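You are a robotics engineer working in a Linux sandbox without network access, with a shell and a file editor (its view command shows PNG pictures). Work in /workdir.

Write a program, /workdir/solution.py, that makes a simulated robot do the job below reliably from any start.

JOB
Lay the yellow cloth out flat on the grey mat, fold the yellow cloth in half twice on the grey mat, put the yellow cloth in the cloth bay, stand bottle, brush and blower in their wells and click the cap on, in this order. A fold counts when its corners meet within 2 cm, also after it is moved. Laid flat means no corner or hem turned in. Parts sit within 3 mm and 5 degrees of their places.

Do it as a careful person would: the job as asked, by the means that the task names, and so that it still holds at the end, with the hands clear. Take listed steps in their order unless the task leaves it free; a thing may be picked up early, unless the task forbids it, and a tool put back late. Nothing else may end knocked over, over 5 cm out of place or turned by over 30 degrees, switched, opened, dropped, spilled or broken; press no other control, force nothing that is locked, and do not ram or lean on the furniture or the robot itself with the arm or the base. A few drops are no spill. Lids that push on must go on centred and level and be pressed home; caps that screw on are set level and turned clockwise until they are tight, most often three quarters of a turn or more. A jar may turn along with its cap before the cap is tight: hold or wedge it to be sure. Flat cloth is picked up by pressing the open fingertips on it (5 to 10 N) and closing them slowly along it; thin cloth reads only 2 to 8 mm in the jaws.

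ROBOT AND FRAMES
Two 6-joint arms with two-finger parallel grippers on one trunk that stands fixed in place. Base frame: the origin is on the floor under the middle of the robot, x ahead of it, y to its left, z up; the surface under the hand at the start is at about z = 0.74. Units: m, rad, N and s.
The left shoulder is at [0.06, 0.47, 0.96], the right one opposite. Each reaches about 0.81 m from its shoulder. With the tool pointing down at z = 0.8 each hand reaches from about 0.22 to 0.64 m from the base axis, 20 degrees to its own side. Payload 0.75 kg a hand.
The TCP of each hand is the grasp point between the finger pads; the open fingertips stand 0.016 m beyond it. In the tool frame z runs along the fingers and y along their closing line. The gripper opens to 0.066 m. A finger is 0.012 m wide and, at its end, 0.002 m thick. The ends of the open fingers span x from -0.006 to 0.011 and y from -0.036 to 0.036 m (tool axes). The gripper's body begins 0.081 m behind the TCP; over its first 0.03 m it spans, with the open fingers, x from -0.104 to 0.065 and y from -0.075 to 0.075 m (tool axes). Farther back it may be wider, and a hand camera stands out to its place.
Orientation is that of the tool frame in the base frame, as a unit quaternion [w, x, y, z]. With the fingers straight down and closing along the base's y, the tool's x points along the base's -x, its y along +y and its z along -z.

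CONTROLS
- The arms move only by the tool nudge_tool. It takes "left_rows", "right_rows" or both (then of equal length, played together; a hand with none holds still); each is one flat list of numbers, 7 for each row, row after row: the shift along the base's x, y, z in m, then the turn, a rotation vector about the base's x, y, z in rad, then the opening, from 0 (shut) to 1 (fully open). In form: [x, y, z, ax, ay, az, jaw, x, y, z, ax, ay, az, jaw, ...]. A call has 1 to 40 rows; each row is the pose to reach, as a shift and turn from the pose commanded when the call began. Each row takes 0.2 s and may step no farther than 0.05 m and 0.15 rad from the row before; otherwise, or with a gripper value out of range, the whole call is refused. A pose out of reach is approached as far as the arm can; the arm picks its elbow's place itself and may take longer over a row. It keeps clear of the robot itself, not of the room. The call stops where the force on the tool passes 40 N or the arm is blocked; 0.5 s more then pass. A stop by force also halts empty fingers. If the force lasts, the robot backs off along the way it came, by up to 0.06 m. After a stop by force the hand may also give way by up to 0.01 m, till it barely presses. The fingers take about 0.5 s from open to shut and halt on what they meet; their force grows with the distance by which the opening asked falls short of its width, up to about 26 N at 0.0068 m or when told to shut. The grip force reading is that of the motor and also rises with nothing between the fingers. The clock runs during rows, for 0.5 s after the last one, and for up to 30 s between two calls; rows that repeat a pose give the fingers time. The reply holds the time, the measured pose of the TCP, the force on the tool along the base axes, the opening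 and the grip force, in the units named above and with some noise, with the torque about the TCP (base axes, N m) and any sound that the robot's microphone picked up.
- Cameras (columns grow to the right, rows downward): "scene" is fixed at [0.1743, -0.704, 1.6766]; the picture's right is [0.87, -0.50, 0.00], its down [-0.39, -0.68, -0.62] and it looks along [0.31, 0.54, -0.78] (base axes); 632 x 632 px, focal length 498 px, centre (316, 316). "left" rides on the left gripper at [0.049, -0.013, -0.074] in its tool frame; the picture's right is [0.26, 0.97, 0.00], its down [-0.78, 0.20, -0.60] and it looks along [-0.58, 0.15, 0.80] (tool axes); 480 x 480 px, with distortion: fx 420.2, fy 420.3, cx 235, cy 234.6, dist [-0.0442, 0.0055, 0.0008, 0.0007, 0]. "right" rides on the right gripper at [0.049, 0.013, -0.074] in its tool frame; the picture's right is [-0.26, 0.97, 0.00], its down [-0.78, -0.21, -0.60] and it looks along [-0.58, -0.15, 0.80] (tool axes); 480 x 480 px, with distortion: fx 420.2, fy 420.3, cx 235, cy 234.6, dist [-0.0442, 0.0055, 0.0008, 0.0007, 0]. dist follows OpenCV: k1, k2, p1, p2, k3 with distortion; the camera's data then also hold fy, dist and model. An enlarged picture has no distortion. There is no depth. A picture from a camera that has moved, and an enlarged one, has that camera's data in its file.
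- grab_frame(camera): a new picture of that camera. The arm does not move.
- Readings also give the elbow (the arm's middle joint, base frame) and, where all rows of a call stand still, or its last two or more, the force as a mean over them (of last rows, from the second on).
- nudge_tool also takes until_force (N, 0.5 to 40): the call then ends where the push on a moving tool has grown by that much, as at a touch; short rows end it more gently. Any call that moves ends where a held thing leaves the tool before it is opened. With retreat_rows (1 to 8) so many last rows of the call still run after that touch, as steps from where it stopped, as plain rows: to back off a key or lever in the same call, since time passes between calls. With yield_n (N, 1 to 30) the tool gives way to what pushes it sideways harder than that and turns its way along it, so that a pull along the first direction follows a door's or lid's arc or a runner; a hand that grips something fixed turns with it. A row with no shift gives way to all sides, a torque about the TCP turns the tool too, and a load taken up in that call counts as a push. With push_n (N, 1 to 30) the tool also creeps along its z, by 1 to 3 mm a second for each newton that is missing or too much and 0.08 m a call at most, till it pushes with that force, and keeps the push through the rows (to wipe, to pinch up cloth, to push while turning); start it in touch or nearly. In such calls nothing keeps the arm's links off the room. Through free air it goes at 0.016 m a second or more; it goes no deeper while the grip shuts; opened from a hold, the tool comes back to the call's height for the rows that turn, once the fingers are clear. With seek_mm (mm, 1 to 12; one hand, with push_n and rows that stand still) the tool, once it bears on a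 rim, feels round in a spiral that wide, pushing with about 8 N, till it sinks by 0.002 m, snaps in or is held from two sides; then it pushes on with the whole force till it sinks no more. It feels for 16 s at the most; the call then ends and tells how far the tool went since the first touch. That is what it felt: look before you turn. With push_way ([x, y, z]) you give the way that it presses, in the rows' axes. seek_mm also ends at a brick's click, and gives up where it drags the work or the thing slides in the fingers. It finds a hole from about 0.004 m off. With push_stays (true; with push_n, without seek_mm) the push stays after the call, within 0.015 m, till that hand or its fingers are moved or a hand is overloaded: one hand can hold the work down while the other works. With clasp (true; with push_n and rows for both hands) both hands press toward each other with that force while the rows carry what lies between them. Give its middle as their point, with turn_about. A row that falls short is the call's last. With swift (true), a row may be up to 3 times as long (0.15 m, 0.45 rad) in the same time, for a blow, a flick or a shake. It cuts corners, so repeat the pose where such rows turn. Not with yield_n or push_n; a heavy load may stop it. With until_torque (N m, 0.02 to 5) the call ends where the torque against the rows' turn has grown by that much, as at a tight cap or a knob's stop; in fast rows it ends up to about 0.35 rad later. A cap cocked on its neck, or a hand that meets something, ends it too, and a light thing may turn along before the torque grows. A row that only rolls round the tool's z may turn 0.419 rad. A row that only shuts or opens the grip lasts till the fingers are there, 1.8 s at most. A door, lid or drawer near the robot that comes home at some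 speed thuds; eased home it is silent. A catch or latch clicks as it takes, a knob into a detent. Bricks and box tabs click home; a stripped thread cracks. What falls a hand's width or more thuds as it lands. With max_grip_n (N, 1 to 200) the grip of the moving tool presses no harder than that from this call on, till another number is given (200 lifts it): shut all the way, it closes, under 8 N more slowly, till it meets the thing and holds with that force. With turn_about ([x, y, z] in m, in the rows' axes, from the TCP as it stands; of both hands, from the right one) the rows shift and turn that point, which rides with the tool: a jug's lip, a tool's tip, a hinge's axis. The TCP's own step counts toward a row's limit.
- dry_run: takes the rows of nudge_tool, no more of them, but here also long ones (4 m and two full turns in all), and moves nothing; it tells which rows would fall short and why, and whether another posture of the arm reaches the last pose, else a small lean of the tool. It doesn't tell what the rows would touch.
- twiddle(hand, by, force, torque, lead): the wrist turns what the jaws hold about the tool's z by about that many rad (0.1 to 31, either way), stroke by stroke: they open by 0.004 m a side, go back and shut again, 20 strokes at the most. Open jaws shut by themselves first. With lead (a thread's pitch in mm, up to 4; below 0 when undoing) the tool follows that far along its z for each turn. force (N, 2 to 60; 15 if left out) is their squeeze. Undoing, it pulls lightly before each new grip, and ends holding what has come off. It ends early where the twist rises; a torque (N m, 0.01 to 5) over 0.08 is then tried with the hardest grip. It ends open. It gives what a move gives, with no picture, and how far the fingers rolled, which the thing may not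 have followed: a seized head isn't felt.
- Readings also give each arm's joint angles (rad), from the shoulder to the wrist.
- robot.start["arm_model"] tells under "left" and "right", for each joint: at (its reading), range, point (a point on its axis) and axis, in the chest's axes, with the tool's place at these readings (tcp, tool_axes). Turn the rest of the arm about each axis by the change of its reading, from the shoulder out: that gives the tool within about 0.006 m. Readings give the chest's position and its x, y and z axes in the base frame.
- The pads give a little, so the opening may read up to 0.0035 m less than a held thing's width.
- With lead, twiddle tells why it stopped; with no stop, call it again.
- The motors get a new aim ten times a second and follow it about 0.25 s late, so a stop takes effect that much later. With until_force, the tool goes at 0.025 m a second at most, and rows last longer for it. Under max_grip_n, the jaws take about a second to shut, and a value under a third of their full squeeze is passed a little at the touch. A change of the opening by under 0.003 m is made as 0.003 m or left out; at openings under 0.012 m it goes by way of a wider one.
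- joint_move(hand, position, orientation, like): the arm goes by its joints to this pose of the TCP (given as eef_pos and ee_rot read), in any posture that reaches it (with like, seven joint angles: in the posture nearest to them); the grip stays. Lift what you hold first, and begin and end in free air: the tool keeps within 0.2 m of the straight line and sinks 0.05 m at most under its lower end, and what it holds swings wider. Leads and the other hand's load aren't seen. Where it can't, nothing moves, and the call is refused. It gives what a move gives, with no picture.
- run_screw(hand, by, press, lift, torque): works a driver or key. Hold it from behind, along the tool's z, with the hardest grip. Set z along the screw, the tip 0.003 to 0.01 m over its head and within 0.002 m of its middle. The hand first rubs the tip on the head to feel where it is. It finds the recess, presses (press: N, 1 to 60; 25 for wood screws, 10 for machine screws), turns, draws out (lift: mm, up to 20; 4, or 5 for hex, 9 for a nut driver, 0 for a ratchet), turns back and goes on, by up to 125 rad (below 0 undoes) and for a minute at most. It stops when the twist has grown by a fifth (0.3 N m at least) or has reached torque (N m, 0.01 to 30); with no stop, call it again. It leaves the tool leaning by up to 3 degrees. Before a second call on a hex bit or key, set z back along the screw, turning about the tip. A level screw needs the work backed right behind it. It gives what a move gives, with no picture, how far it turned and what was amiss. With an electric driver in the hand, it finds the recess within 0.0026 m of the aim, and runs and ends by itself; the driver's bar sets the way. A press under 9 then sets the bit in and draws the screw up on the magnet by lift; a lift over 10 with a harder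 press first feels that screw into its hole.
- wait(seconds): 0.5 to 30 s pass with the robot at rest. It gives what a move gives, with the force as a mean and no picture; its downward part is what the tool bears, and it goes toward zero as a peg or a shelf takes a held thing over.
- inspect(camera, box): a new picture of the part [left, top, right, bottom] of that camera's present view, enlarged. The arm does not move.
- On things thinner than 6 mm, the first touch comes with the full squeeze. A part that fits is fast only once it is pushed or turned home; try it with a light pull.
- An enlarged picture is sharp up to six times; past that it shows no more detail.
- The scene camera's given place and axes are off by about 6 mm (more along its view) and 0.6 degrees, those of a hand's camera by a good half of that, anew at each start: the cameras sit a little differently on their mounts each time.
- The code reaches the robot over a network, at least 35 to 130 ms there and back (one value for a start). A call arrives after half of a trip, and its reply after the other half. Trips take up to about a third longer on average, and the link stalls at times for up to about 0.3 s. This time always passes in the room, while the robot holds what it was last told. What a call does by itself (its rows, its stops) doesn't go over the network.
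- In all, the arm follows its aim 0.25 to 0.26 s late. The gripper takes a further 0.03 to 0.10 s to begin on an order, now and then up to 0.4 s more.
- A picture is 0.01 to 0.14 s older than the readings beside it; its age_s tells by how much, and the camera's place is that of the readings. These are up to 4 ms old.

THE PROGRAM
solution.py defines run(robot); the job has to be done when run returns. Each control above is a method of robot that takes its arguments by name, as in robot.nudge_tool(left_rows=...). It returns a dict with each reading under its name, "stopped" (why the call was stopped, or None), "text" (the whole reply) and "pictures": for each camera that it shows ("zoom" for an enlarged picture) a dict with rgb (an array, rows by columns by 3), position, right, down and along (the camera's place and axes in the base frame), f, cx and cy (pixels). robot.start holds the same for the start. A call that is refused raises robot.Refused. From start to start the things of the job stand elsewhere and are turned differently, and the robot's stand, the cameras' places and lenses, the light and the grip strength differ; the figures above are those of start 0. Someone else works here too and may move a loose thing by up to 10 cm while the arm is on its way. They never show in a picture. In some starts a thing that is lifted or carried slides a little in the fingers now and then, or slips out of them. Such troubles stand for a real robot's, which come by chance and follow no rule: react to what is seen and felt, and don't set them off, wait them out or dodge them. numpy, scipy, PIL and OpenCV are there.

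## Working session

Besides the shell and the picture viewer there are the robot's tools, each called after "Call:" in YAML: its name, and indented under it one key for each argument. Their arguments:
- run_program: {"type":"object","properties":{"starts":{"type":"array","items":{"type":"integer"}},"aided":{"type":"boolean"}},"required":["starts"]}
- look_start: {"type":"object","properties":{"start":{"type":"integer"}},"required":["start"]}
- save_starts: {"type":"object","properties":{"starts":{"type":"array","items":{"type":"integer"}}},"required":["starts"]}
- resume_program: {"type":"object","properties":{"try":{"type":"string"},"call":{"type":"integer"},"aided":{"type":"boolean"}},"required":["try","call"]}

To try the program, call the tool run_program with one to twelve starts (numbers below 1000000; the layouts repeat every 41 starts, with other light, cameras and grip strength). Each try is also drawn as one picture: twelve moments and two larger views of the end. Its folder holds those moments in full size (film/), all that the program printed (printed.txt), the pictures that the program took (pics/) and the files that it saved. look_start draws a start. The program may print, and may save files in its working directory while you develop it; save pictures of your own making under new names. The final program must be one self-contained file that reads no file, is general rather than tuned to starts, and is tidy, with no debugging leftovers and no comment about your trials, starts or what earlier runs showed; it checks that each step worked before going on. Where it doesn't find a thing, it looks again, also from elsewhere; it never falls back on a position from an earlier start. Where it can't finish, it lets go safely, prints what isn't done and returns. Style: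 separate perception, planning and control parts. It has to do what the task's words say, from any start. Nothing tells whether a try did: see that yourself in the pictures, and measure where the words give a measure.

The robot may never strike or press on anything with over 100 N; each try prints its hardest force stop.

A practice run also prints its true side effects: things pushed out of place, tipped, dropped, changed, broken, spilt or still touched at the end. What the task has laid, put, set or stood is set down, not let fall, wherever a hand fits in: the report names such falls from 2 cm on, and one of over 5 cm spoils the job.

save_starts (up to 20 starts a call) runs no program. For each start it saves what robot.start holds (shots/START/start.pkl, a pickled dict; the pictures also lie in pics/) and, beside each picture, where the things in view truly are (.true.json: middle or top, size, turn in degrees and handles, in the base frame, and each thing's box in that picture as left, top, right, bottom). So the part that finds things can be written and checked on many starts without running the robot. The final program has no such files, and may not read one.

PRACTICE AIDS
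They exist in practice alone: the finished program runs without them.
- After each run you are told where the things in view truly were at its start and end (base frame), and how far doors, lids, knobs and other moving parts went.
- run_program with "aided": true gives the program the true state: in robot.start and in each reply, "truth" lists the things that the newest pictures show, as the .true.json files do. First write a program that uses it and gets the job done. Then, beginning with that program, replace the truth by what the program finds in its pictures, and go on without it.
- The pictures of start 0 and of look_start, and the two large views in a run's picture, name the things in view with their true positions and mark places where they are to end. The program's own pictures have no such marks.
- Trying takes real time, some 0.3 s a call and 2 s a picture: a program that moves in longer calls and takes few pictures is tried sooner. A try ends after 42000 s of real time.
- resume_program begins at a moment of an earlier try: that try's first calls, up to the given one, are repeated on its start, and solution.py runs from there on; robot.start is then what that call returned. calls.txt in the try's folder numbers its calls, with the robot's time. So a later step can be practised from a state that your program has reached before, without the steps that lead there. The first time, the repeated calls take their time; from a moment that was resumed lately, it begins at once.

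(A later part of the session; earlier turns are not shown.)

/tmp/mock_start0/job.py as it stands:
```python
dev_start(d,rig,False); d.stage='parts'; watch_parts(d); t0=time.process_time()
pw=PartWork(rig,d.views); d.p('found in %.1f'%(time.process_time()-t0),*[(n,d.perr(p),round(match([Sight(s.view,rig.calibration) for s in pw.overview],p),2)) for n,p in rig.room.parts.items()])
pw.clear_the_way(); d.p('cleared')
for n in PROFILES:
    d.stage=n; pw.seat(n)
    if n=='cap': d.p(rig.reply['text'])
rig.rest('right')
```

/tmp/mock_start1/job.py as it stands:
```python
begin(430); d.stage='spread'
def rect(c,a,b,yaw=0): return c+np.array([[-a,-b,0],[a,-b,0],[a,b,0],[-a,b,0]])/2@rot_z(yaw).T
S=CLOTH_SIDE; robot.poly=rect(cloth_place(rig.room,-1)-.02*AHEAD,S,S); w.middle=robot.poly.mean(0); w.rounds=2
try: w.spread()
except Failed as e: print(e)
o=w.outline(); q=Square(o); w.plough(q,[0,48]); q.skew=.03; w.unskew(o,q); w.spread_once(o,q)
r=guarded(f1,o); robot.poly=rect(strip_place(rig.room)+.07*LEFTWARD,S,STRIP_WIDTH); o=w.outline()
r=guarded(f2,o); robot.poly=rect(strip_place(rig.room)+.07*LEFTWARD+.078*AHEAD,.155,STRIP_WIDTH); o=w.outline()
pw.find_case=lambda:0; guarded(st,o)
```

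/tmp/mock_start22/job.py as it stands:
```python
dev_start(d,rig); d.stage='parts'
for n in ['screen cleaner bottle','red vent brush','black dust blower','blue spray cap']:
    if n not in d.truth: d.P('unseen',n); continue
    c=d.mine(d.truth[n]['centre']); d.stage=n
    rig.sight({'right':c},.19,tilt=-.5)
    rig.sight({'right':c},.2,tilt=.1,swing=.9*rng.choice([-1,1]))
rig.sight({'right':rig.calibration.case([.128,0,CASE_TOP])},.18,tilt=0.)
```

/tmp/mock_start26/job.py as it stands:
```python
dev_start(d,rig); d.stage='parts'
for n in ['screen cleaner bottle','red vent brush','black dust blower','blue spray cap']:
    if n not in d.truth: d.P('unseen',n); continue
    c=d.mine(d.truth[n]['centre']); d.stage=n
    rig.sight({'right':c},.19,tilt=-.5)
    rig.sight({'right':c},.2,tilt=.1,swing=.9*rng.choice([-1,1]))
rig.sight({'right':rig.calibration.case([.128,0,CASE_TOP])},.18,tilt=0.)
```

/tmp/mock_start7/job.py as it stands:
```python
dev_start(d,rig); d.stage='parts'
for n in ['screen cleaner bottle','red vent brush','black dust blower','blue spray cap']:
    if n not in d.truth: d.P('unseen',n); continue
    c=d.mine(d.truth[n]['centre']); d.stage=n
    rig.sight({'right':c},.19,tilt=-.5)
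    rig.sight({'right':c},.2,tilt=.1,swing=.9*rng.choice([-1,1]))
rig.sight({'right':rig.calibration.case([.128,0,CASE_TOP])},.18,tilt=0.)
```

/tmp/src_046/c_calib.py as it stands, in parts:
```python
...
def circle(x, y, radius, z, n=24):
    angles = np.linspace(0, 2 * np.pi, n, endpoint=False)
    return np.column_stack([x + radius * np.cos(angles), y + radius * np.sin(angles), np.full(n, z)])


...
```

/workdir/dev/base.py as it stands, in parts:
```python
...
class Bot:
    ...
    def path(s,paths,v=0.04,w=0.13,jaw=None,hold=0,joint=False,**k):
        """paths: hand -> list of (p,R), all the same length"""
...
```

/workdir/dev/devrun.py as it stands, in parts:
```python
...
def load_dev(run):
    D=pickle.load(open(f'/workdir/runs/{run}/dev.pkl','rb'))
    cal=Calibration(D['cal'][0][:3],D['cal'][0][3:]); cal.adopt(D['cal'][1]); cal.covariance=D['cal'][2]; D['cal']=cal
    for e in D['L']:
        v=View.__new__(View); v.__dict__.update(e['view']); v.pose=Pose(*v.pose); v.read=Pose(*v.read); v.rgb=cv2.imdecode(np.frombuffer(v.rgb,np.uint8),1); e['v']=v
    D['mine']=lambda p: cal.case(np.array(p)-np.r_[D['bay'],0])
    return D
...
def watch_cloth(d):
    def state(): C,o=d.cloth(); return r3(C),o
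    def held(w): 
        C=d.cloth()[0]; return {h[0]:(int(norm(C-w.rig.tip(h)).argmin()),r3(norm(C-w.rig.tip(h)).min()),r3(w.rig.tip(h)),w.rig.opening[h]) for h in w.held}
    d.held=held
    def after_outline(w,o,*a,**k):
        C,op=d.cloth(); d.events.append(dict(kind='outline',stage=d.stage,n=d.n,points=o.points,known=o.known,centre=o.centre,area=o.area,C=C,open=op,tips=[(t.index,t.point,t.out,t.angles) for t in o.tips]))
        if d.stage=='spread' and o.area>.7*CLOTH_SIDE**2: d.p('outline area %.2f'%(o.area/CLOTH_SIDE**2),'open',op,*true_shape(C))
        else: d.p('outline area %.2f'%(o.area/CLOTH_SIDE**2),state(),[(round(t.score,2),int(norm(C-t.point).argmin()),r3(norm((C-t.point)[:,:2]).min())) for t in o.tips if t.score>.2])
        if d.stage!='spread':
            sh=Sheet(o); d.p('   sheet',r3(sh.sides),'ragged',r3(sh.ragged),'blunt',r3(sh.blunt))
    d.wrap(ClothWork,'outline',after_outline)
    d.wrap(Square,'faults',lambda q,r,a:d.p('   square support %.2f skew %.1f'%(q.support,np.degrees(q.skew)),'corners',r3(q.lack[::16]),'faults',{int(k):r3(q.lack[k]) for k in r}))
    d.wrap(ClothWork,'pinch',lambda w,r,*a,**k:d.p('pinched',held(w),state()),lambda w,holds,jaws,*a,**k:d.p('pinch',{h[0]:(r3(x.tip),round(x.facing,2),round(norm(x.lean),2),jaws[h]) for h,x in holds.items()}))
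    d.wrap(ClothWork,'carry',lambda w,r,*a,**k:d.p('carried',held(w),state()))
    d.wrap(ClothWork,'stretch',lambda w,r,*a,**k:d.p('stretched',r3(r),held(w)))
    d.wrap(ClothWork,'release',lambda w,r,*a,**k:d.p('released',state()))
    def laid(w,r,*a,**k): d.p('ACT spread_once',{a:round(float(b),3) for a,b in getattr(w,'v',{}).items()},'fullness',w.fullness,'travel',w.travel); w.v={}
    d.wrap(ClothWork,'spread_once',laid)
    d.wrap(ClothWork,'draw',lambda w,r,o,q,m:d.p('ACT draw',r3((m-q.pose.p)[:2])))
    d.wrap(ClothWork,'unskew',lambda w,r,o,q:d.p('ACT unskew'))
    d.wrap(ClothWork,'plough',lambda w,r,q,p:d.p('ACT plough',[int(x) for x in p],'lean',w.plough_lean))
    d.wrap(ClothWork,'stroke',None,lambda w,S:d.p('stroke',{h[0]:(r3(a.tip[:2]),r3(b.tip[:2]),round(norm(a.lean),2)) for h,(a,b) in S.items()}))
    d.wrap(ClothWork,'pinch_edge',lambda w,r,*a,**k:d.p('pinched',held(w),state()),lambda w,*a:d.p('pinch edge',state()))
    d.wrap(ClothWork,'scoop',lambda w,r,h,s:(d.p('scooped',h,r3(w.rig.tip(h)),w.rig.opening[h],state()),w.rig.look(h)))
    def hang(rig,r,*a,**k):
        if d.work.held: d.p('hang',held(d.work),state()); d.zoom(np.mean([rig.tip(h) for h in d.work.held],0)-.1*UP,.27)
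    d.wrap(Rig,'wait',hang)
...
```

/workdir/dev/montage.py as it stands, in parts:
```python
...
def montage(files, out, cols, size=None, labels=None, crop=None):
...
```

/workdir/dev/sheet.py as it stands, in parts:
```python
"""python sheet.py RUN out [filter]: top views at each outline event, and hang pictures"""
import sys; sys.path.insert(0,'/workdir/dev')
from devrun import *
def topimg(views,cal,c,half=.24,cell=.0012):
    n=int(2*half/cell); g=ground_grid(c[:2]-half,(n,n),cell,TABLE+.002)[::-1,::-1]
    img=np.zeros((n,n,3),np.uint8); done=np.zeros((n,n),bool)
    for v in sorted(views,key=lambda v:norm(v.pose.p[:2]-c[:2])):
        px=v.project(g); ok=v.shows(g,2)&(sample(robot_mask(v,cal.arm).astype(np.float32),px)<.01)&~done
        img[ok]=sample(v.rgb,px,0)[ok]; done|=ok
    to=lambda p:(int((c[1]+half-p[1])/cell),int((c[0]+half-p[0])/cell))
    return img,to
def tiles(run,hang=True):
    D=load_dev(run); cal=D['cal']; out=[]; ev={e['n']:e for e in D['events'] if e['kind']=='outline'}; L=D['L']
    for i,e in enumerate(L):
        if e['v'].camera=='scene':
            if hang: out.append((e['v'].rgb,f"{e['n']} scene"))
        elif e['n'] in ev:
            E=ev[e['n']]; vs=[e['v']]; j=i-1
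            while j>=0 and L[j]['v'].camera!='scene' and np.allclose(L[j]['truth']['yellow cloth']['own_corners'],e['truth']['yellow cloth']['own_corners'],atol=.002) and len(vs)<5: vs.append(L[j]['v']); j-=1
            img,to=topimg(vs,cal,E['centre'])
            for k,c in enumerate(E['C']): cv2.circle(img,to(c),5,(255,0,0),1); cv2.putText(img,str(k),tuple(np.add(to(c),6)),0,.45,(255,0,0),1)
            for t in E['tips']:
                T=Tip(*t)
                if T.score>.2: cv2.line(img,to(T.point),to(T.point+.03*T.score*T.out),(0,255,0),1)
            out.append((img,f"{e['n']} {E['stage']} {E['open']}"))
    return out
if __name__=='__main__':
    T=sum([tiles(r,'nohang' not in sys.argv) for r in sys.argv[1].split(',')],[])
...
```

```bash
cd /workdir/dev; cat > corners2.py <<'E'
"""python corners2.py out RUN:clock ...: close top views of the four corners"""
import sys; sys.path.insert(0,'/workdir/dev')
from sheet import *
def views_at(D,n):
    L=D['L']; i=[k for k,e in enumerate(L) if e['n']==n][0]; e=L[i]; vs=[e['v']]; j=i-1
    while j>=0 and L[j]['v'].camera!='scene' and np.allclose(L[j]['truth']['yellow cloth']['own_corners'],e['truth']['yellow cloth']['own_corners'],atol=.002) and len(vs)<5: vs.append(L[j]['v']); j-=1
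    return vs
def event_at(D,clock):
    ck={e['n']:e['clock'] for e in D['L']}
    return min([e for e in D['events'] if e['kind']=='outline' and e['n'] in ck],key=lambda e:abs(ck[e['n']]-clock))
if __name__=='__main__':
    T=[];cache={}
    for a in sys.argv[4:]:
        run,clock=a.split(':'); run=run.replace('_','_start'); D=cache[run]=cache.get(run) or load_dev(run); E=event_at(D,float(clock)); vs=views_at(D,E['n'])
        img,to=topimg(vs,D['cal'],E['centre'],float(sys.argv[3]),float(sys.argv[3])/250)
        for k,c in enumerate(E['C']): cv2.circle(img,to(c),2,(255,0,0),-1); cv2.putText(img,str(int((c[2]-TABLE)*1000)),tuple(np.add(to(c),6)),0,.45,(255,0,0),1)
        T.append((img,a))
    montage([t[0] for t in T],sys.argv[1],int(sys.argv[2]),500,[t[1] for t in T])
E
python corners2.py /tmp/a.png 3 .2 047_21:208 047_23:226 047_25:226 047_3:197 047_17:300 047_27:312
```

```text
(no output)
```

View /tmp/a.png

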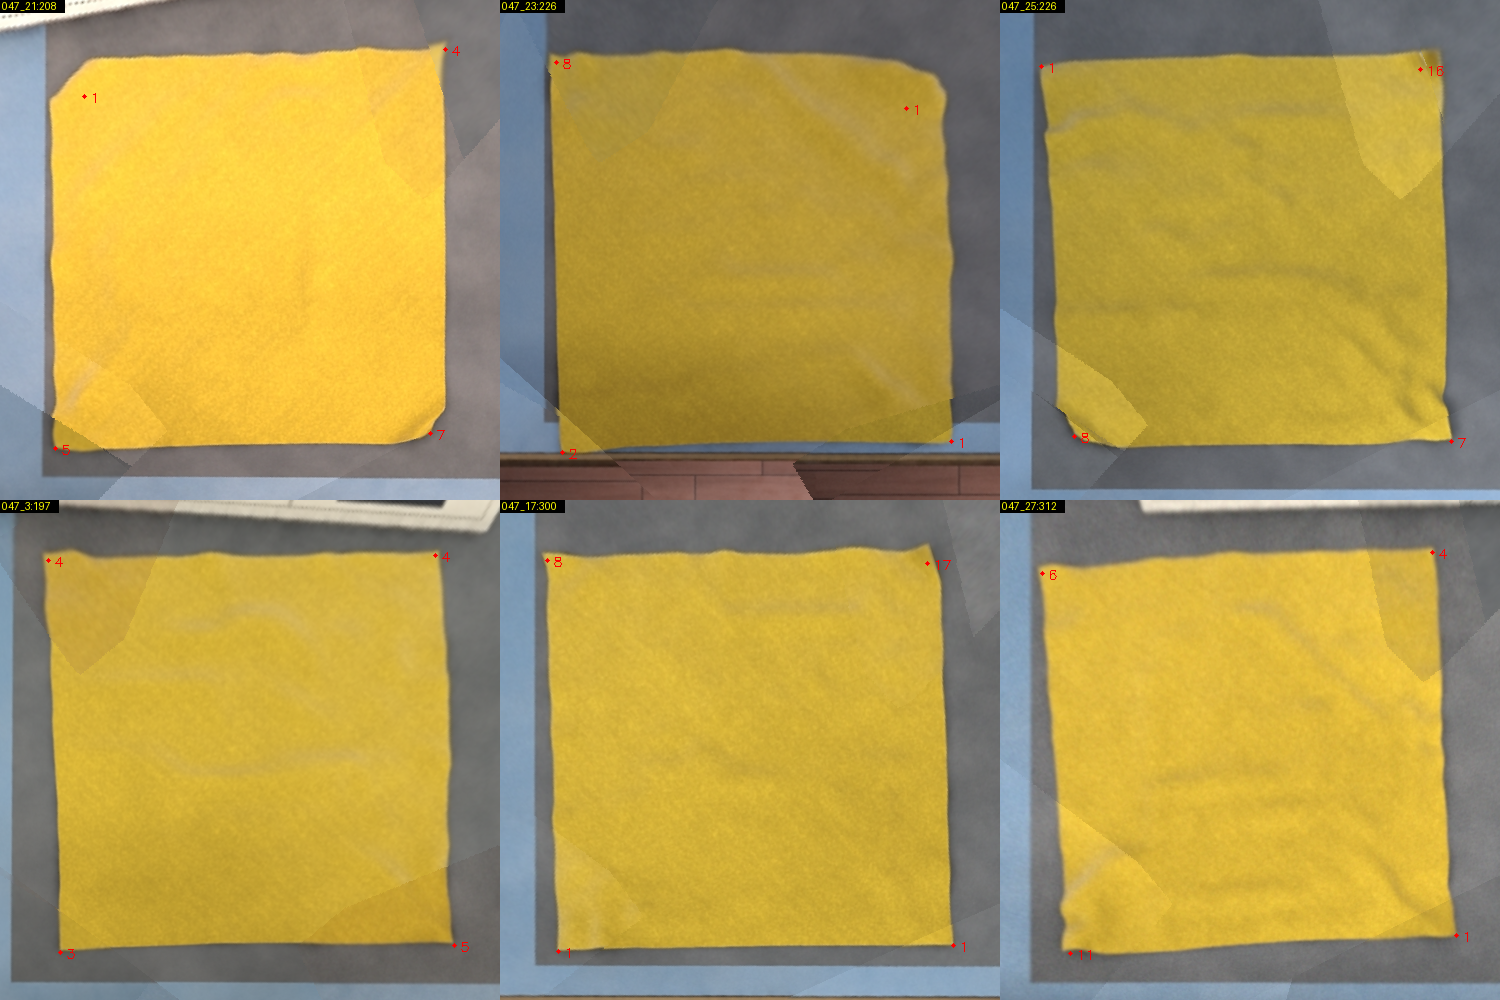

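```bash
cd /workdir/runs; for s in 21 23; do echo "== $s"; grep -E "pinch|stretched" 047_start$s/log.txt | head -12 | sed -E "s/\(\[\[.*//; s/, /,/g" | cut -c1-150; done; for s in 1 6 15 33; do echo "== $s"; grep -E "outline area|square|ACT|FLAT|spread_once raised|STOP|stretched" 047_start$s/log.txt | sed -E 's/outline area ([0-9.]+) \(\[\[.*\]\], ([0-9.]+)\).*/A \1 open \2/; s/outline area/A/; s/^\[[0-9]+ /[/; s/square support/sup/; s/ACT //; s/, /,/g; s/(stretched [0-9]+).*/\1/; s/fullness.*//' | cut -c1-130 | paste -sd' ' | sed 's/ \[[0-9]*\]    / /g; s/\(\[[0-9]*\] A\)/\n\1/g'; done
```

```text
== 21
[25 48] pinch {'l': ([459,274,740],(-0.35),(0.0),0.7)}
[31 61] pinched {'l': (0,31,[468,270,742],0.0034)} 
[40 78] pinch {'r': ([400,-32,740],(1.01),(0.0),0.7)}
[45 90] pinched {'r': (0,34,[402,-31,741],0.0036)} 
[52 100] pinch {'l': ([576,85,740],(0.19),(0.6),0.7)}
[57 113] pinched {'r': (0,38,[405,-103,805],0.0031),'l': (2,21,[580,85,743],0.0031)} 
[63 128] stretched 341 {'r': (0,37,[452,-149,838],0.0029),'l': (2,21,[444,192,833],0.0022)}
[72 145] pinch {'l': ([505,154,740],(-1.61),(0.0),0.7),'r': ([309,7,740],(1.55),(0.0),0.55)}
[77 157] pinched {'l': (2,22,[505,154,741],0.0046),'r': (3,5,[313,13,741],0.0022)} 
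[81 167] stretched 285 {'l': (2,15,[449,142,835],0.0019),'r': (3,5,[449,-143,833],0.0022)}
[215 374] pinch {'l': ([313,33,740],(-2.37),(0.0),0.55),'r': ([343,-237,740],(0.77),(0.0),0.7)}
[220 386] pinched {'l': (2,19,[317,26,743],0.0022),'r': (3,16,[344,-232,742],0.0031)} 
== 23
[43 74] pinch {'l': ([474,235,740],(-0.18),(0.0),0.7)}
[47 81] pinched {'l': (1,42,[478,233,743],0.0038)} 
[60 101] pinch {'l': ([606,179,740],(-0.95),(0.3),0.55),'r': ([416,-61,740],(1.44),(0.0),0.7)}
[65 113] pinched {'l': (2,9,[610,174,744],0.0019),'r': (0,27,[418,-61,740],0.0016)} 
[70 125] stretched 352 {'l': (2,9,[449,195,838],0.0016),'r': (0,28,[450,-157,835],0.0013)}
[81 141] pinch {'l': ([358,17,740],(-0.12),(0.0),0.7),'r': ([498,-192,740],(2.11),(0.0),0.7)}
[87 155] pinched {'l': (3,41,[361,12,743],0.0035),'r': (0,20,[497,-191,740],0.0022)} 
[89 160] stretched 254 {'l': (3,39,[448,113,836],0.0026),'r': (0,16,[453,-141,836],0.0022)}
[225 365] pinch {'l': ([310,19,740],(-2.32),(0.0),0.55),'r': ([314,-271,740],(-0.73),(0.0),0.55)}
[231 373] pinched {'l': (3,7,[310,13,742],0.0026),'r': (0,1,[319,-265,742],0.0019)} 
[271 443] pinch {'l': ([427,94,740],(-1.56),(0.0),0.55),'r': ([430,-197,740],(-1.56),(0.0),0.55)}
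[277 451] pinched {'l': (3,136,[431,89,742],0.0022),'r': (1,103,[435,-192,742],0.0022)} 
== 1
[56] STOP stopped in row 7 (right hand): the held thing left the tool; the commanded pose is now the measured one 
[135] A 0.26 open 0.21 
[170] A 0.37 open 0.36 [170] spread_once {}  
[174] A 0.35 open 0.36 [208] stretched 351 [213] spread_once {}  
[222] A 0.47 open 0.47 [251] STOP stopped in row 3 (right hand): the held thing left the tool; the commanded pose is now the measured one [254] spread_once raised Failed('a pinch came up empty') 
[266] A 0.49 open 0.48 [279] STOP stopped in row 3 (right hand): the held thing left the tool; the commanded pose is now the measured one 
[296] A 0.44 open 0.42 [307] STOP stopped in row 2 (left hand): the held thing left the tool; the commanded pose is now the measured one [326] stretched 368 [331] spread_once {}  
[335] A 0.52 open 0.49 [364] spread_once raised Failed('the cloth slipped out') 
[378] A 0.48 open 0.46 [408] stretched 351 [413] spread_once {}  
[421] A 0.49 open 0.48 [453] stretched 295 [468] spread_once {'flip': 0.0,'span': 0.287,'l': 0.0,'r': 1.0}  
[475] A 0.75 open 0.81 sides [189,278,294,281] skew 1.9 z [-77,1,7,16] at [368,-105]
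== 6
[56] STOP stopped in row 7 (right hand): the held thing left the tool; the commanded pose is now the measured one 
[111] A 0.28 open 0.28 
[148] A 0.46 open 0.43 [148] spread_once {}  
[152] A 0.44 open 0.43 [178] stretched 284 [192] spread_once {'flip': 0.0,'span': 0.276,'l': 1.0,'r': 0.0}  
[199] A 0.92 open 0.96 sides [280,291,301,297] skew 8.0 z [0,1,4,5] at [403,-49] sup 0.67 skew 1.0 corners [22,23,2,30] faults {0: 22,16: 23,48: 30,54: 23} [214] draw [92,-8] 
[224] A 0.99 open 0.97 sides [285,294,304,301] skew 7.1 z [1,1,4,5] at [492,-57] sup 0.85 skew 2.0 corners [7,16,2,17] faults {16: 16,48: 17} [237] plough [48] lean 0 
[244] A 0.99 open 0.98 sides [286,297,305,303] skew 5.9 z [1,1,4,3] at [451,-16] sup 0.88 skew 0.8 corners [5,15,2,16] faults {16: 15,48: 16} [258] draw [45,-41] 
[265] A 0.99 open 0.98 sides [287,299,306,300] skew 5.8 z [1,1,3,6] at [493,-52] sup 0.85 skew 0.5 corners [7,15,1,17] faults {16: 15,48: 17} [280] plough [48] lean 0 
[286] A 0.99 open 0.98 sides [286,298,306,303] skew 5.5 z [1,1,3,4] at [451,-10] sup 0.87 skew 0.2 corners [5,16,4,17] faults {16: 16,48: 17} [301] draw [45,-47] 
[308] A 0.99 open 0.98 sides [287,298,304,300] skew 5.5 z [1,1,2,6] at [495,-51] sup 0.85 skew 0.2 corners [5,17,4,17] faults {16: 17,48: 17} [321] plough [48] lean 0 
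[328] A 0.99 open 0.98 sides [286,298,307,303] skew 5.4 z [1,1,2,4] at [456,-11] sup 0.87 skew 0.0 corners [5,16,4,16] faults {16: 16,48: 16} [343] draw [40,-47] 
[350] A 0.99 open 0.98 sides [287,299,304,300] skew 5.4 z [1,1,2,6] at [493,-54] sup 0.83 skew 0.0 corners [6,16,2,18] faults {16: 16,48: 18} [364] plough [48] lean 0 
[370] A 0.99 open 0.98 sides [287,299,307,303] skew 5.5 z [1,1,2,4] at [453,-13] sup 0.88 skew 0.0 corners [4,16,4,16] faults {16: 16,48: 16} [384] draw [43,-45] 
[392] A 0.99 open 0.98 sides [286,298,306,301] skew 5.4 z [1,1,1,6] at [492,-50] [429] spread_once {'flip': 0.0,'span': 0.274,'l': 0.0,'r': 1.0}  
[436] A 0.84 open 0.9 sides [279,296,274,293] skew 7.5 z [-20,1,1,-40] at [386,-47]
== 15

[75] A 0.18 open 0.2 
[111] A 0.37 open 0.36 [111] spread_once {}  
[115] A 0.35 open 0.36 [140] stretched 276 [155] spread_once {'flip': 0.0,'span': 0.268,'l': 1.0,'r': 0.0}  
[162] A 0.67 open 0.69 [189] STOP stopped in row 5 (left hand): the held thing left the tool; the commanded pose is now the measured one [189] spread_once raised Failed('the cloth slipped out') 
[209] A 0.31 open 0.31 
[232] A 0.11 open 0.19 [232] spread_once raised Failed('no second corner is in reach') 
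[245] A 0.21 open 0.21 
[268] A 0.12 open 0.14 [268] spread_once raised Failed('no second corner is in reach') 
[288] A 0.15 open 0.16 
[308] A 0.13 open 0.12 [323] STOP stopped in row 10 (right hand): the held thing left the tool; the commanded pose is now the measured one [323] spread_once raised Failed('the cloth slipped out') 
[342] A 0.19 open 0.2 
[364] A 0.28 open 0.22 [368] spread_once raised Failed('the arms have no free way') 
[378] A 0.23 open 0.23 [399] spread_once raised Failed('a pinch came up empty') 
[405] A 0.22 open 0.23 [442] stretched 313 [458] spread_once {'flip': 1.0,'span': 0.305,'l': 1.0,'r': 1.0}  
[465] A 0.38 open 0.4
== 33

[74] A 0.20 open 0.21 
[108] A 0.40 open 0.38 [108] spread_once {}  
[112] A 0.37 open 0.38 [136] stretched 285 [150] spread_once {'flip': 0.0,'span': 0.277,'l': 1.0,'r': 0.0}  
[157] A 0.96 open 0.97 sides [308,312,307,301] skew 3.6 z [9,5,5,6] at [419,-94] sup 0.82 skew 2.5 corners [21,1,2,18] faults {0: 21,48: 18} [172] draw [58,0] 
[178] A 0.99 open 0.98 sides [312,311,305,304] skew 3.6 z [3,5,5,6] at [473,-99] sup 0.94 skew 2.0 corners [5,4,1,16] faults {48: 16} [190] plough [48] lean 0.04 
[196] A 0.99 open 0.98 sides [312,309,307,306] skew 2.7 z [4,5,5,6] at [435,-64] sup 0.95 skew 0.5 corners [3,5,2,15] faults {48: 15} [211] draw [40,-28] 
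[218] A 1.00 open 0.97 sides [313,313,306,306] skew 2.4 z [3,5,6,7] at [472,-87] sup 0.93 skew 0.8 corners [3,3,1,15] faults {48: 15} [232] plough [48] lean 0.04 
[239] A 0.99 open 0.98 sides [311,311,307,305] skew 2.2 z [5,5,6,5] at [431,-45] sup 0.92 skew 0.5 corners [4,3,2,14] faults {48: 14} [254] draw [45,-47] 
[261] A 1.00 open 1.0 sides [314,312,304,304] skew 2.2 z [3,5,6,7] at [476,-87] sup 0.91 skew 0.2 corners [3,4,1,15] faults {48: 15} [274] plough [48] lean 0.04 
[280] A 1.00 open 1.0 sides [313,311,307,306] skew 2.1 z [4,5,6,6] at [446,-56] sup 0.93 skew 0.2 corners [3,3,3,14] faults {48: 14} [296] draw [30,-36] 
[302] A 1.00 open 1.0 sides [314,312,305,305] skew 2.0 z [3,5,5,7] at [476,-89] sup 0.91 skew 1.0 corners [3,3,2,14] faults {48: 14} [315] plough [48] lean 0.04 
[322] A 0.99 open 0.99 sides [312,311,307,306] skew 2.0 z [4,5,5,6] at [442,-55] sup 0.95 skew 0.2 corners [4,3,3,14] faults {48: 14} [336] draw [33,-37] 
[343] A 1.00 open 0.99 sides [314,312,305,304] skew 2.1 z [4,5,5,7] at [473,-85] [367] spread_once raised Failed('the cloth slipped out') 
[384] A 0.28 open 0.26 [406] stretched 227 [426] spread_once {'flip': 0.0,'span': 0.219,'l': 0.0,'r': 0.0}  
[431] A 0.78 open 0.79 sides [278,293,296,229] skew -12.5 z [8,3,6,12] at [408,-109]
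```

```bash
cd /workdir/runs; for s in 3 9 39 27; do echo "== $s"; grep -A12 -m1 "scooped" 047_start$s/log.txt | grep -E "scooped|STOP|late|moved|down|out " | sed -E "s/, /,/g; s/\(\[\[.*//" | cut -c1-170; done; awk '$1>=203 && $1<=240' 047_start39/trace.txt | cut -c1-200 | sed 's/, /,/g'
```

```text
== 3
[140 264] scooped left [314,-30,748] 0.0025 
[150 278] STOP stopped in row 5 (right hand): the force on the tool passed its limit at 40 N (the readings are from after the stop); the commanded pose is now the measure
[152 282] scooped right [315,-121,752] 0.002 
[157 289] late far [[-5,-5,1],[-20,9,7]] near [[-60,-15,88],[-51,9,97]] [0.0025,0.002]
[157 289] far end moved [-12,1,0]
[163 293] down far [[-5,-4,1],[-21,10,5]] near [[-25,-10,22],[-27,19,28]] [0.0022,0.002]
[167 299] out far [[1,-8,1],[-13,6,1]] near [[-18,20,6],[-22,34,2]] [0.0202,0.0199]
== 9
[188 334] scooped left [290,-29,749] 0.0025 
[198 352] STOP stopped in row 5 (right hand): the force on the tool passed its limit at 40 N (the readings are from after the stop); the commanded pose is now the measure
[200 356] scooped right [288,-131,750] 0.0021 
[205 362] late far [[6,-8,3],[-6,2,10]] near [[-58,-14,75],[-46,1,98]] [0.0023,0.0021]
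[205 362] far end moved [0,-3,0]
[211 367] down far [[6,-8,4],[-7,2,11]] near [[-21,-14,19],[-6,8,31]] [0.0023,0.0021]
[215 372] out far [[6,-8,2],[-3,3,7]] near [[-4,-2,18],[1,15,7]] [0.02,0.02]
== 39
[214 375] scooped left [309,-27,747] 0.0025 
[225 391] STOP stopped in row 4 (right hand): the force on the tool passed its limit at 40 N (the readings are from after the stop); the commanded pose is now the measure
[226 392] scooped right [310,-135,751] 0.0021 
[231 399] late far [[-6,-2,4],[-15,6,14]] near [[-54,-1,94],[-50,4,98]] [0.0025,0.0021]
[231 399] far end moved [-11,2,0]
[237 403] down far [[-7,-2,4],[-16,7,14]] near [[-24,11,30],[-23,17,32]] [0.0029,0.0023]
[241 408] out far [[-6,-3,1],[-12,7,1]] near [[-17,15,3],[-6,18,1]] [0.0196,0.0202]
== 27
[189 382] scooped left [275,-40,747] 0.0024 
[199 397] STOP stopped in row 4 (right hand): the force on the tool passed its limit at 41 N (the readings are from after the stop); the commanded pose is now the measure
[201 400] scooped right [276,-131,753] 0.0024 
[206 407] late far [[4,-8,2],[-8,10,6]] near [[-51,-12,82],[-44,4,99]] [0.0024,0.0024]
[206 407] far end moved [-2,1,0]
[212 412] down far [[4,-8,2],[-8,10,6]] near [[-14,-3,17],[-5,16,28]] [0.0024,0.0024]
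[216 417] out far [[5,-8,1],[-7,10,4]] near [[-13,14,19],[-5,27,1]] [0.02,0.0196]
203 361.7 {'right_rows': 12} ('l',[324,16,798],[-4,5,5],0.03) ('r',[318,-71,800],[1,3,5],0.0501) 
204 363.1 {'right_rows': 4} ('l',[324,16,798],[-5,4,4],0.03) ('r',[317,-52,769],[-6,-8,5],0.0501) 
205 364.1 {'right_rows': 2} ('l',[324,16,798],[-4,5,4],0.03) ('r',[318,-50,767],[-6,-8,5],0.0501) 
206 365.0 {'right_rows': 2} ('l',[324,16,798],[-3,4,4],0.03) ('r',[318,-48,759],[-7,-8,10],0.0501) 
207 366.2 {'right_rows': 3,'push_n': 6.0,'push_way': [0,0,-1]} ('l',[325,16,798],[-4,4,2],0.03) ('r',[319,-48,759],[-6,-8,12],0.0501) 
208 368.2 {'right_rows': 3} ('l',[325,16,798],[-2,2,3],0.03) ('r',[322,-47,759],[-4,-5,9],0.036) 
209 369.3 {'left_rows': 3} ('l',[320,10,775],[-5,8,5],0.03) ('r',[322,-47,759],[-3,-5,9],0.0361) 
210 370.3 {'left_rows': 2} ('l',[322,7,764],[-6,12,10],0.0296) ('r',[322,-47,759],[-3,-5,9],0.0361) 
211 371.1 {'left_rows': 1} ('l',[324,5,764],[-7,10,8],0.0298) ('r',[322,-47,759],[-3,-5,10],0.0361) 
212 372.4 {'left_rows': 4} ('l',[326,-13,764],[-6,12,7],0.03) ('r',[322,-47,759],[-4,-5,10],0.0361) 
213 373.4 {'left_rows': 2} ('l',[323,-22,765],[-6,9,6],0.03) ('r',[322,-47,759],[-3,-4,9],0.0361) 
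214 375.2 {'left_rows': 6} ('l',[320,-18,759],[6,-12,-4],0.0025) ('r',[322,-46,759],[-2,-1,7],0.0361) 
216 376.2 {'right_rows': 2} ('l',[320,-17,758],[4,-10,-2],0.0023) ('r',[320,-49,760],[5,8,-7],0.0361) 
217 377.0 {'right_rows': 1} ('l',[320,-16,758],[4,-8,-3],0.0023) ('r',[319,-50,759],[5,6,-8],0.0501) 
218 378.8 {'right_rows': 6} ('l',[320,-16,758],[4,-8,-2],0.0023) ('r',[319,-74,806],[7,9,-7],0.0501) 
219 379.7 {'left_rows': 2} ('l',[321,-13,762],[5,-8,-9],0.0023) ('r',[319,-75,806],[6,8,-8],0.0501) 
220 384.0 {'right_rows': 18} ('l',[320,-13,763],[4,-7,-8],0.0023) ('r',[309,-181,798],[-5,-4,5],0.0341) 
221 385.4 {'right_rows': 4} ('l',[320,-13,763],[3,-6,-7],0.0023) ('r',[309,-172,772],[-4,-4,5],0.0341) 
222 386.3 {'right_rows': 2} ('l',[321,-13,763],[3,-5,-8],0.0023) ('r',[307,-174,760],[-12,-12,22],0.033) 
223 387.3 {'right_rows': 1} ('l',[321,-13,763],[2,-4,-7],0.0023) ('r',[310,-169,761],[-4,-4,2],0.0341) 
224 389.1 {'right_rows': 5} ('l',[321,-13,764],[3,-4,-6],0.0023) ('r',[314,-149,760],[-5,-15,14],0.0337) 
225 390.6 {'right_rows': 4} ('l',[321,-13,764],[0,1,0],0.0023) ('r',[312,-136,760],[1,3,-2],0.0335) stopped in row 4 (right hand): the force on the tool passed its limit at 40 N (the rea
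226 392.4 {'right_rows': 6} ('l',[321,-13,764],[0,1,-1],0.0023) ('r',[314,-150,757],[2,2,4],0.0021) 
228 393.2 {'left_rows': 1,'right_rows': 1} ('l',[319,-12,763],[5,-7,-7],0.0023) ('r',[313,-151,761],[6,6,-10],0.0021) 
229 398.8 {'left_rows': 23,'right_rows': 23} ('l',[529,-5,823],[-9,4,5],0.0025) ('r',[545,-153,824],[-13,1,4],0.0021) 
232 401.2 {'left_rows': 8,'right_rows': 8} ('l',[554,-3,771],[-5,0,6],0.0026) ('r',[566,-147,768],[-14,1,6],0.0021) 
233 402.2 {'left_rows': 2,'right_rows': 2} ('l',[554,-2,771],[7,-14,-4],0.0027) ('r',[566,-148,766],[2,10,3],0.0022) 
234 403.1 {'left_rows': 2,'right_rows': 2} ('l',[554,-1,770],[11,-17,-9],0.0029) ('r',[567,-148,767],[2,12,2],0.0023) 
238 404.7 {'left_rows': 4,'right_rows': 4} ('l',[565,10,771],[-3,2,-3],0.0196) ('r',[579,-164,766],[-3,-1,-5],0.0202) 
239 406.5 {'left_rows': 6,'right_rows': 6} ('l',[551,38,772],[11,-8,-9],0.0196) ('r',[572,-207,772],[14,4,-8],0.0202) 
240 408.1 {'left_rows': 5,'right_rows': 5} ('l',[537,68,797],[10,-8,-8],0.0196) ('r',[569,-237,797],[15,2,-8],0.0202) 
```

```bash
cd /workdir/dev; python corners2.py /tmp/a.png 3 .18 047_39:354 047_9:311 047_3:242; python corners2.py /tmp/b.png 3 .13 047_39:417 047_9:381 047_3:308; python - <<'E'
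import cv2,numpy as np
cv2.imwrite('/tmp/c.png',np.vstack([cv2.imread('/tmp/a.png'),cv2.imread('/tmp/b.png')]))
E
cat > seq.py <<'E'
"""python seq.py out RUN from to cols size"""
import sys; sys.path.insert(0,'/workdir/dev')
from devrun import *
T=[]
for a in sys.argv[4:]:
    run,lo,hi=a.split(':')[:3]; cams=(a.split(':')+['lrs'])[3]; D=load_dev(run.replace('_','_start'))
    T+=[(e['v'].rgb,f"{run} {e['clock']:.0f} {e['v'].camera}") for e in D['L'] if float(lo)<=e['clock']<=float(hi) and e['v'].camera[0] in cams]
montage([t[0] for t in T],sys.argv[1],int(sys.argv[2]),int(sys.argv[3]),[t[1] for t in T]); print(len(T))
E
python seq.py /tmp/d.png 4 400 047_39:370:409
```

```text
8
```

View /tmp/c.png

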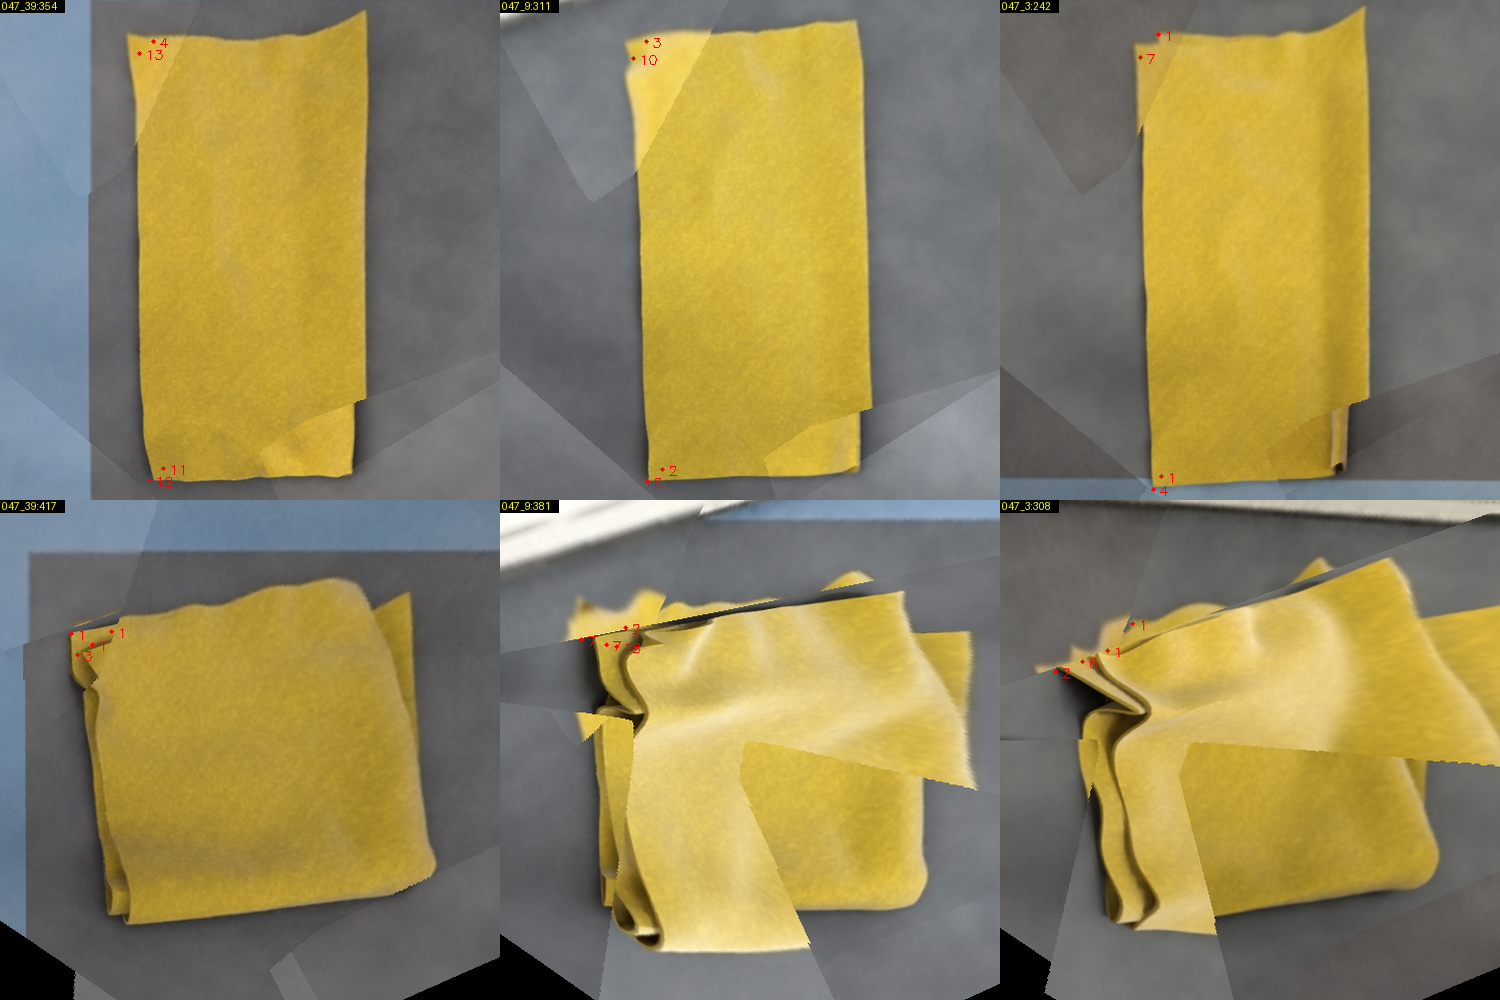

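View /tmp/d.png

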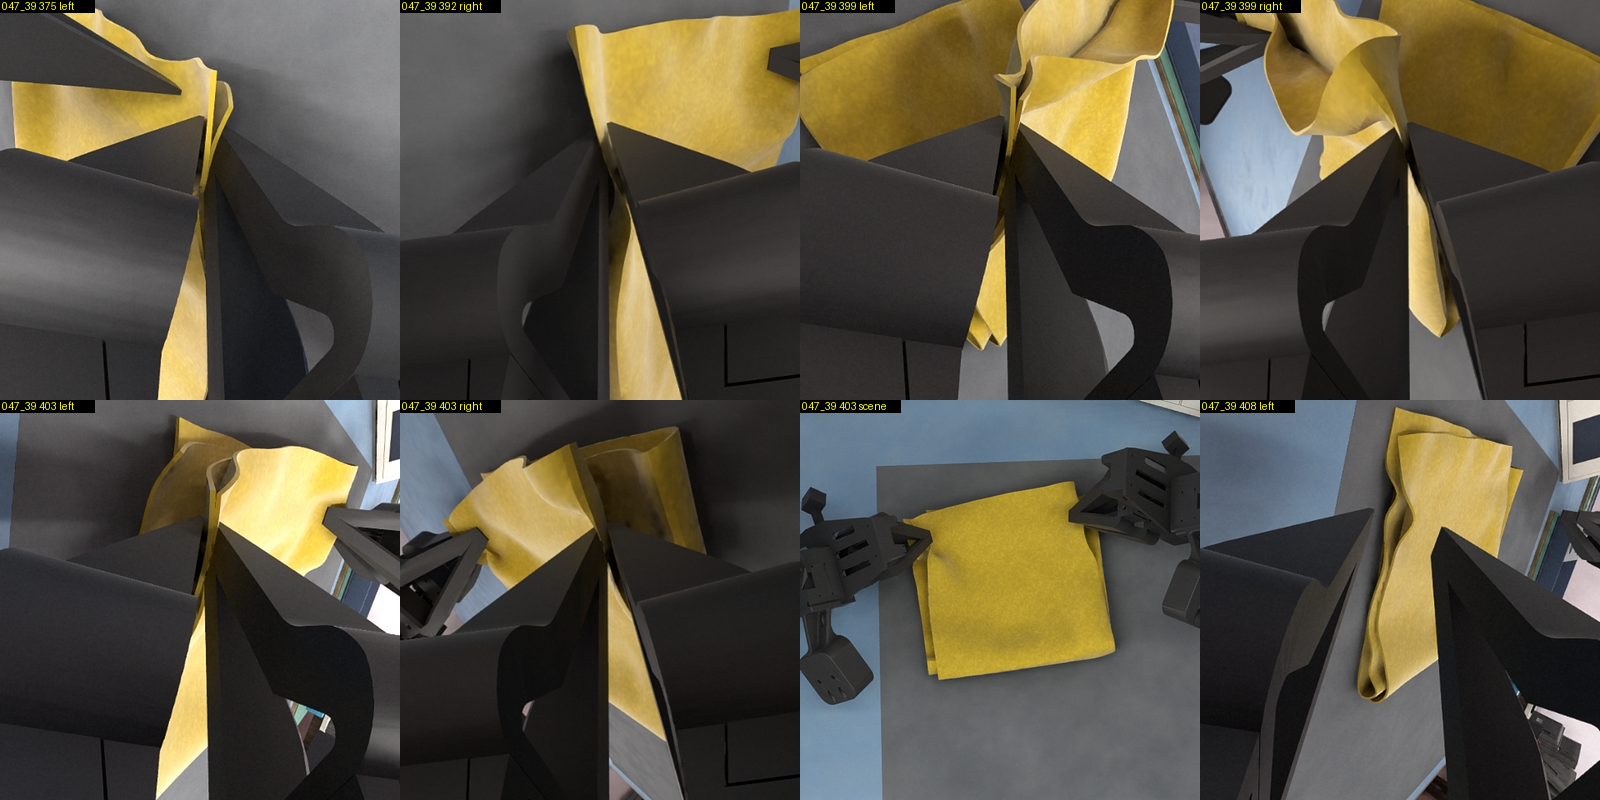

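```bash
cd /workdir/runs; for s in 33 21; do n=$(grep -m1 "ACT plough" 047_start$s/log.txt | sed -E 's/^\[([0-9]+).*/\1/'); awk -v n=$n '$1>=n-6 && $1<=n' 047_start$s/trace.txt | cut -c1-200 | sed 's/, /,/g'; done; grep -n "def servo_lead" -B3 -A14 ../src/b_kin.py
```

```text
96 182.7 {'left_rows': 15,'right_rows': 15} ('l',[351,12,806],[2,-2,4],0.0) ('r',[358,-421,1070],[9,2,4],0.0661) 
97 184.1 {'left_rows': 4} ('l',[348,10,767],[2,-4,2],0.0) ('r',[358,-421,1069],[9,2,3],0.0661) 
98 185.1 {'left_rows': 2} ('l',[350,11,757],[-1,1,4],0.0) ('r',[358,-422,1069],[7,2,3],0.0661) 
99 186.2 {'left_rows': 3,'push_n': 5.0,'push_way': [0,0,-1]} ('l',[351,9,756],[-4,6,12],0.0) ('r',[358,-422,1069],[7,1,3],0.0661) 
100 188.6 {'left_rows': 9} ('l',[329,28,756],[9,-13,-1],0.0661) ('r',[358,-422,1069],[7,0,2],0.0661) 
101 189.9 {'left_rows': 4} ('l',[326,32,780],[0,2,-6],0.0661) ('r',[358,-422,1069],[5,1,1],0.0661) 
108 213.6 {'right_rows': 17,'left_rows': 17} ('l',[356,424,1068],[9,-3,5],0.066) ('r',[355,-210,809],[2,3,4],0.0) 
109 215.0 {'right_rows': 4} ('l',[356,425,1068],[10,-2,4],0.066) ('r',[357,-210,773],[1,1,4],0.0) 
110 215.9 {'right_rows': 2} ('l',[356,425,1068],[9,-2,4],0.066) ('r',[358,-211,770],[2,1,3],0.0) 
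111 216.9 {'right_rows': 2} ('l',[356,425,1068],[8,-1,3],0.066) ('r',[356,-210,760],[-1,-1,4],0.0) 
112 218.0 {'right_rows': 3,'push_n': 5.0,'push_way': [0,0,-1]} ('l',[356,425,1068],[7,-1,4],0.066) ('r',[357,-210,758],[-4,-4,12],0.0) 
113 220.4 {'right_rows': 9} ('l',[356,425,1068],[7,-2,2],0.066) ('r',[338,-230,759],[8,6,1],0.0658) 
114 221.7 {'right_rows': 4} ('l',[356,425,1068],[6,0,2],0.066) ('r',[334,-233,788],[-1,0,-6],0.066) 
142-    return q is not None and bool(np.all(q >= JOINT_LOW) and np.all(q <= JOINT_HIGH))
143-
144-
145:def servo_lead(hand, q):
146-    """How far each joint's aim must lead it: the sag under gravity, and the friction's half width."""
147-    axes, points, tool = arm_frames(hand, q)
148-    shoulder, elbow, wrist = points[0], points[2], points[3]
149-    masses = [(0.79, shoulder + 0.68 * (elbow - shoulder), 1), (0.73, elbow + 0.62 * (wrist - elbow), 2),
150-              (0.82, wrist + 0.096 * tool.r[:, 2], 4)]
151-    load = np.zeros(6)
152-    for mass, centre, last in masses:
153-        levers = (centre - points)[:last + 1]
154-        load[:last + 1] += 9.81 * mass * (axes[:last + 1, 1] * levers[:, 0] - axes[:last + 1, 0] * levers[:, 1])
155-    sag = -1e-3 * np.array([0, 3.1, 1.5, 10.0, 5.0, 0]) * load
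156-    friction = 1e-3 * (np.array([2.5, 7.0, 7.0, 4.5, 5.0, 4.5]) + np.array([0, 1.6, 0, 0, 0, 0]) * np.abs(load))
157-    return sag, friction
158-
159-
```

```bash
cd /workdir/runs; grep -h "stroke [lr]" 029_*/log.txt 02[0-8]_*/log.txt 2>/dev/null | sed -E 's/^\[[0-9 ]+\] stroke //; s/, /,/g; s/\[[-0-9,]+\] \[[-0-9,]+\] lean [0-9.]+ //' | awk '{print $1,$3,$5,$7}' | head -70 | paste - - - | column -t | cut -c1-200; grep -l "plough" */job.py | tr '\n' ' '
```

```text
034_start2/job.py 035_start2/job.py 047_start1/job.py 047_start15/job.py 047_start17/job.py 047_start21/job.py 047_start23/job.py 047_start25/job.py 047_start27/job.py 047_start3/job.py 047_start33/job.py 047_start39/job.py 047_start6/job.py 047_start9/job.py bash: column: command not found
```

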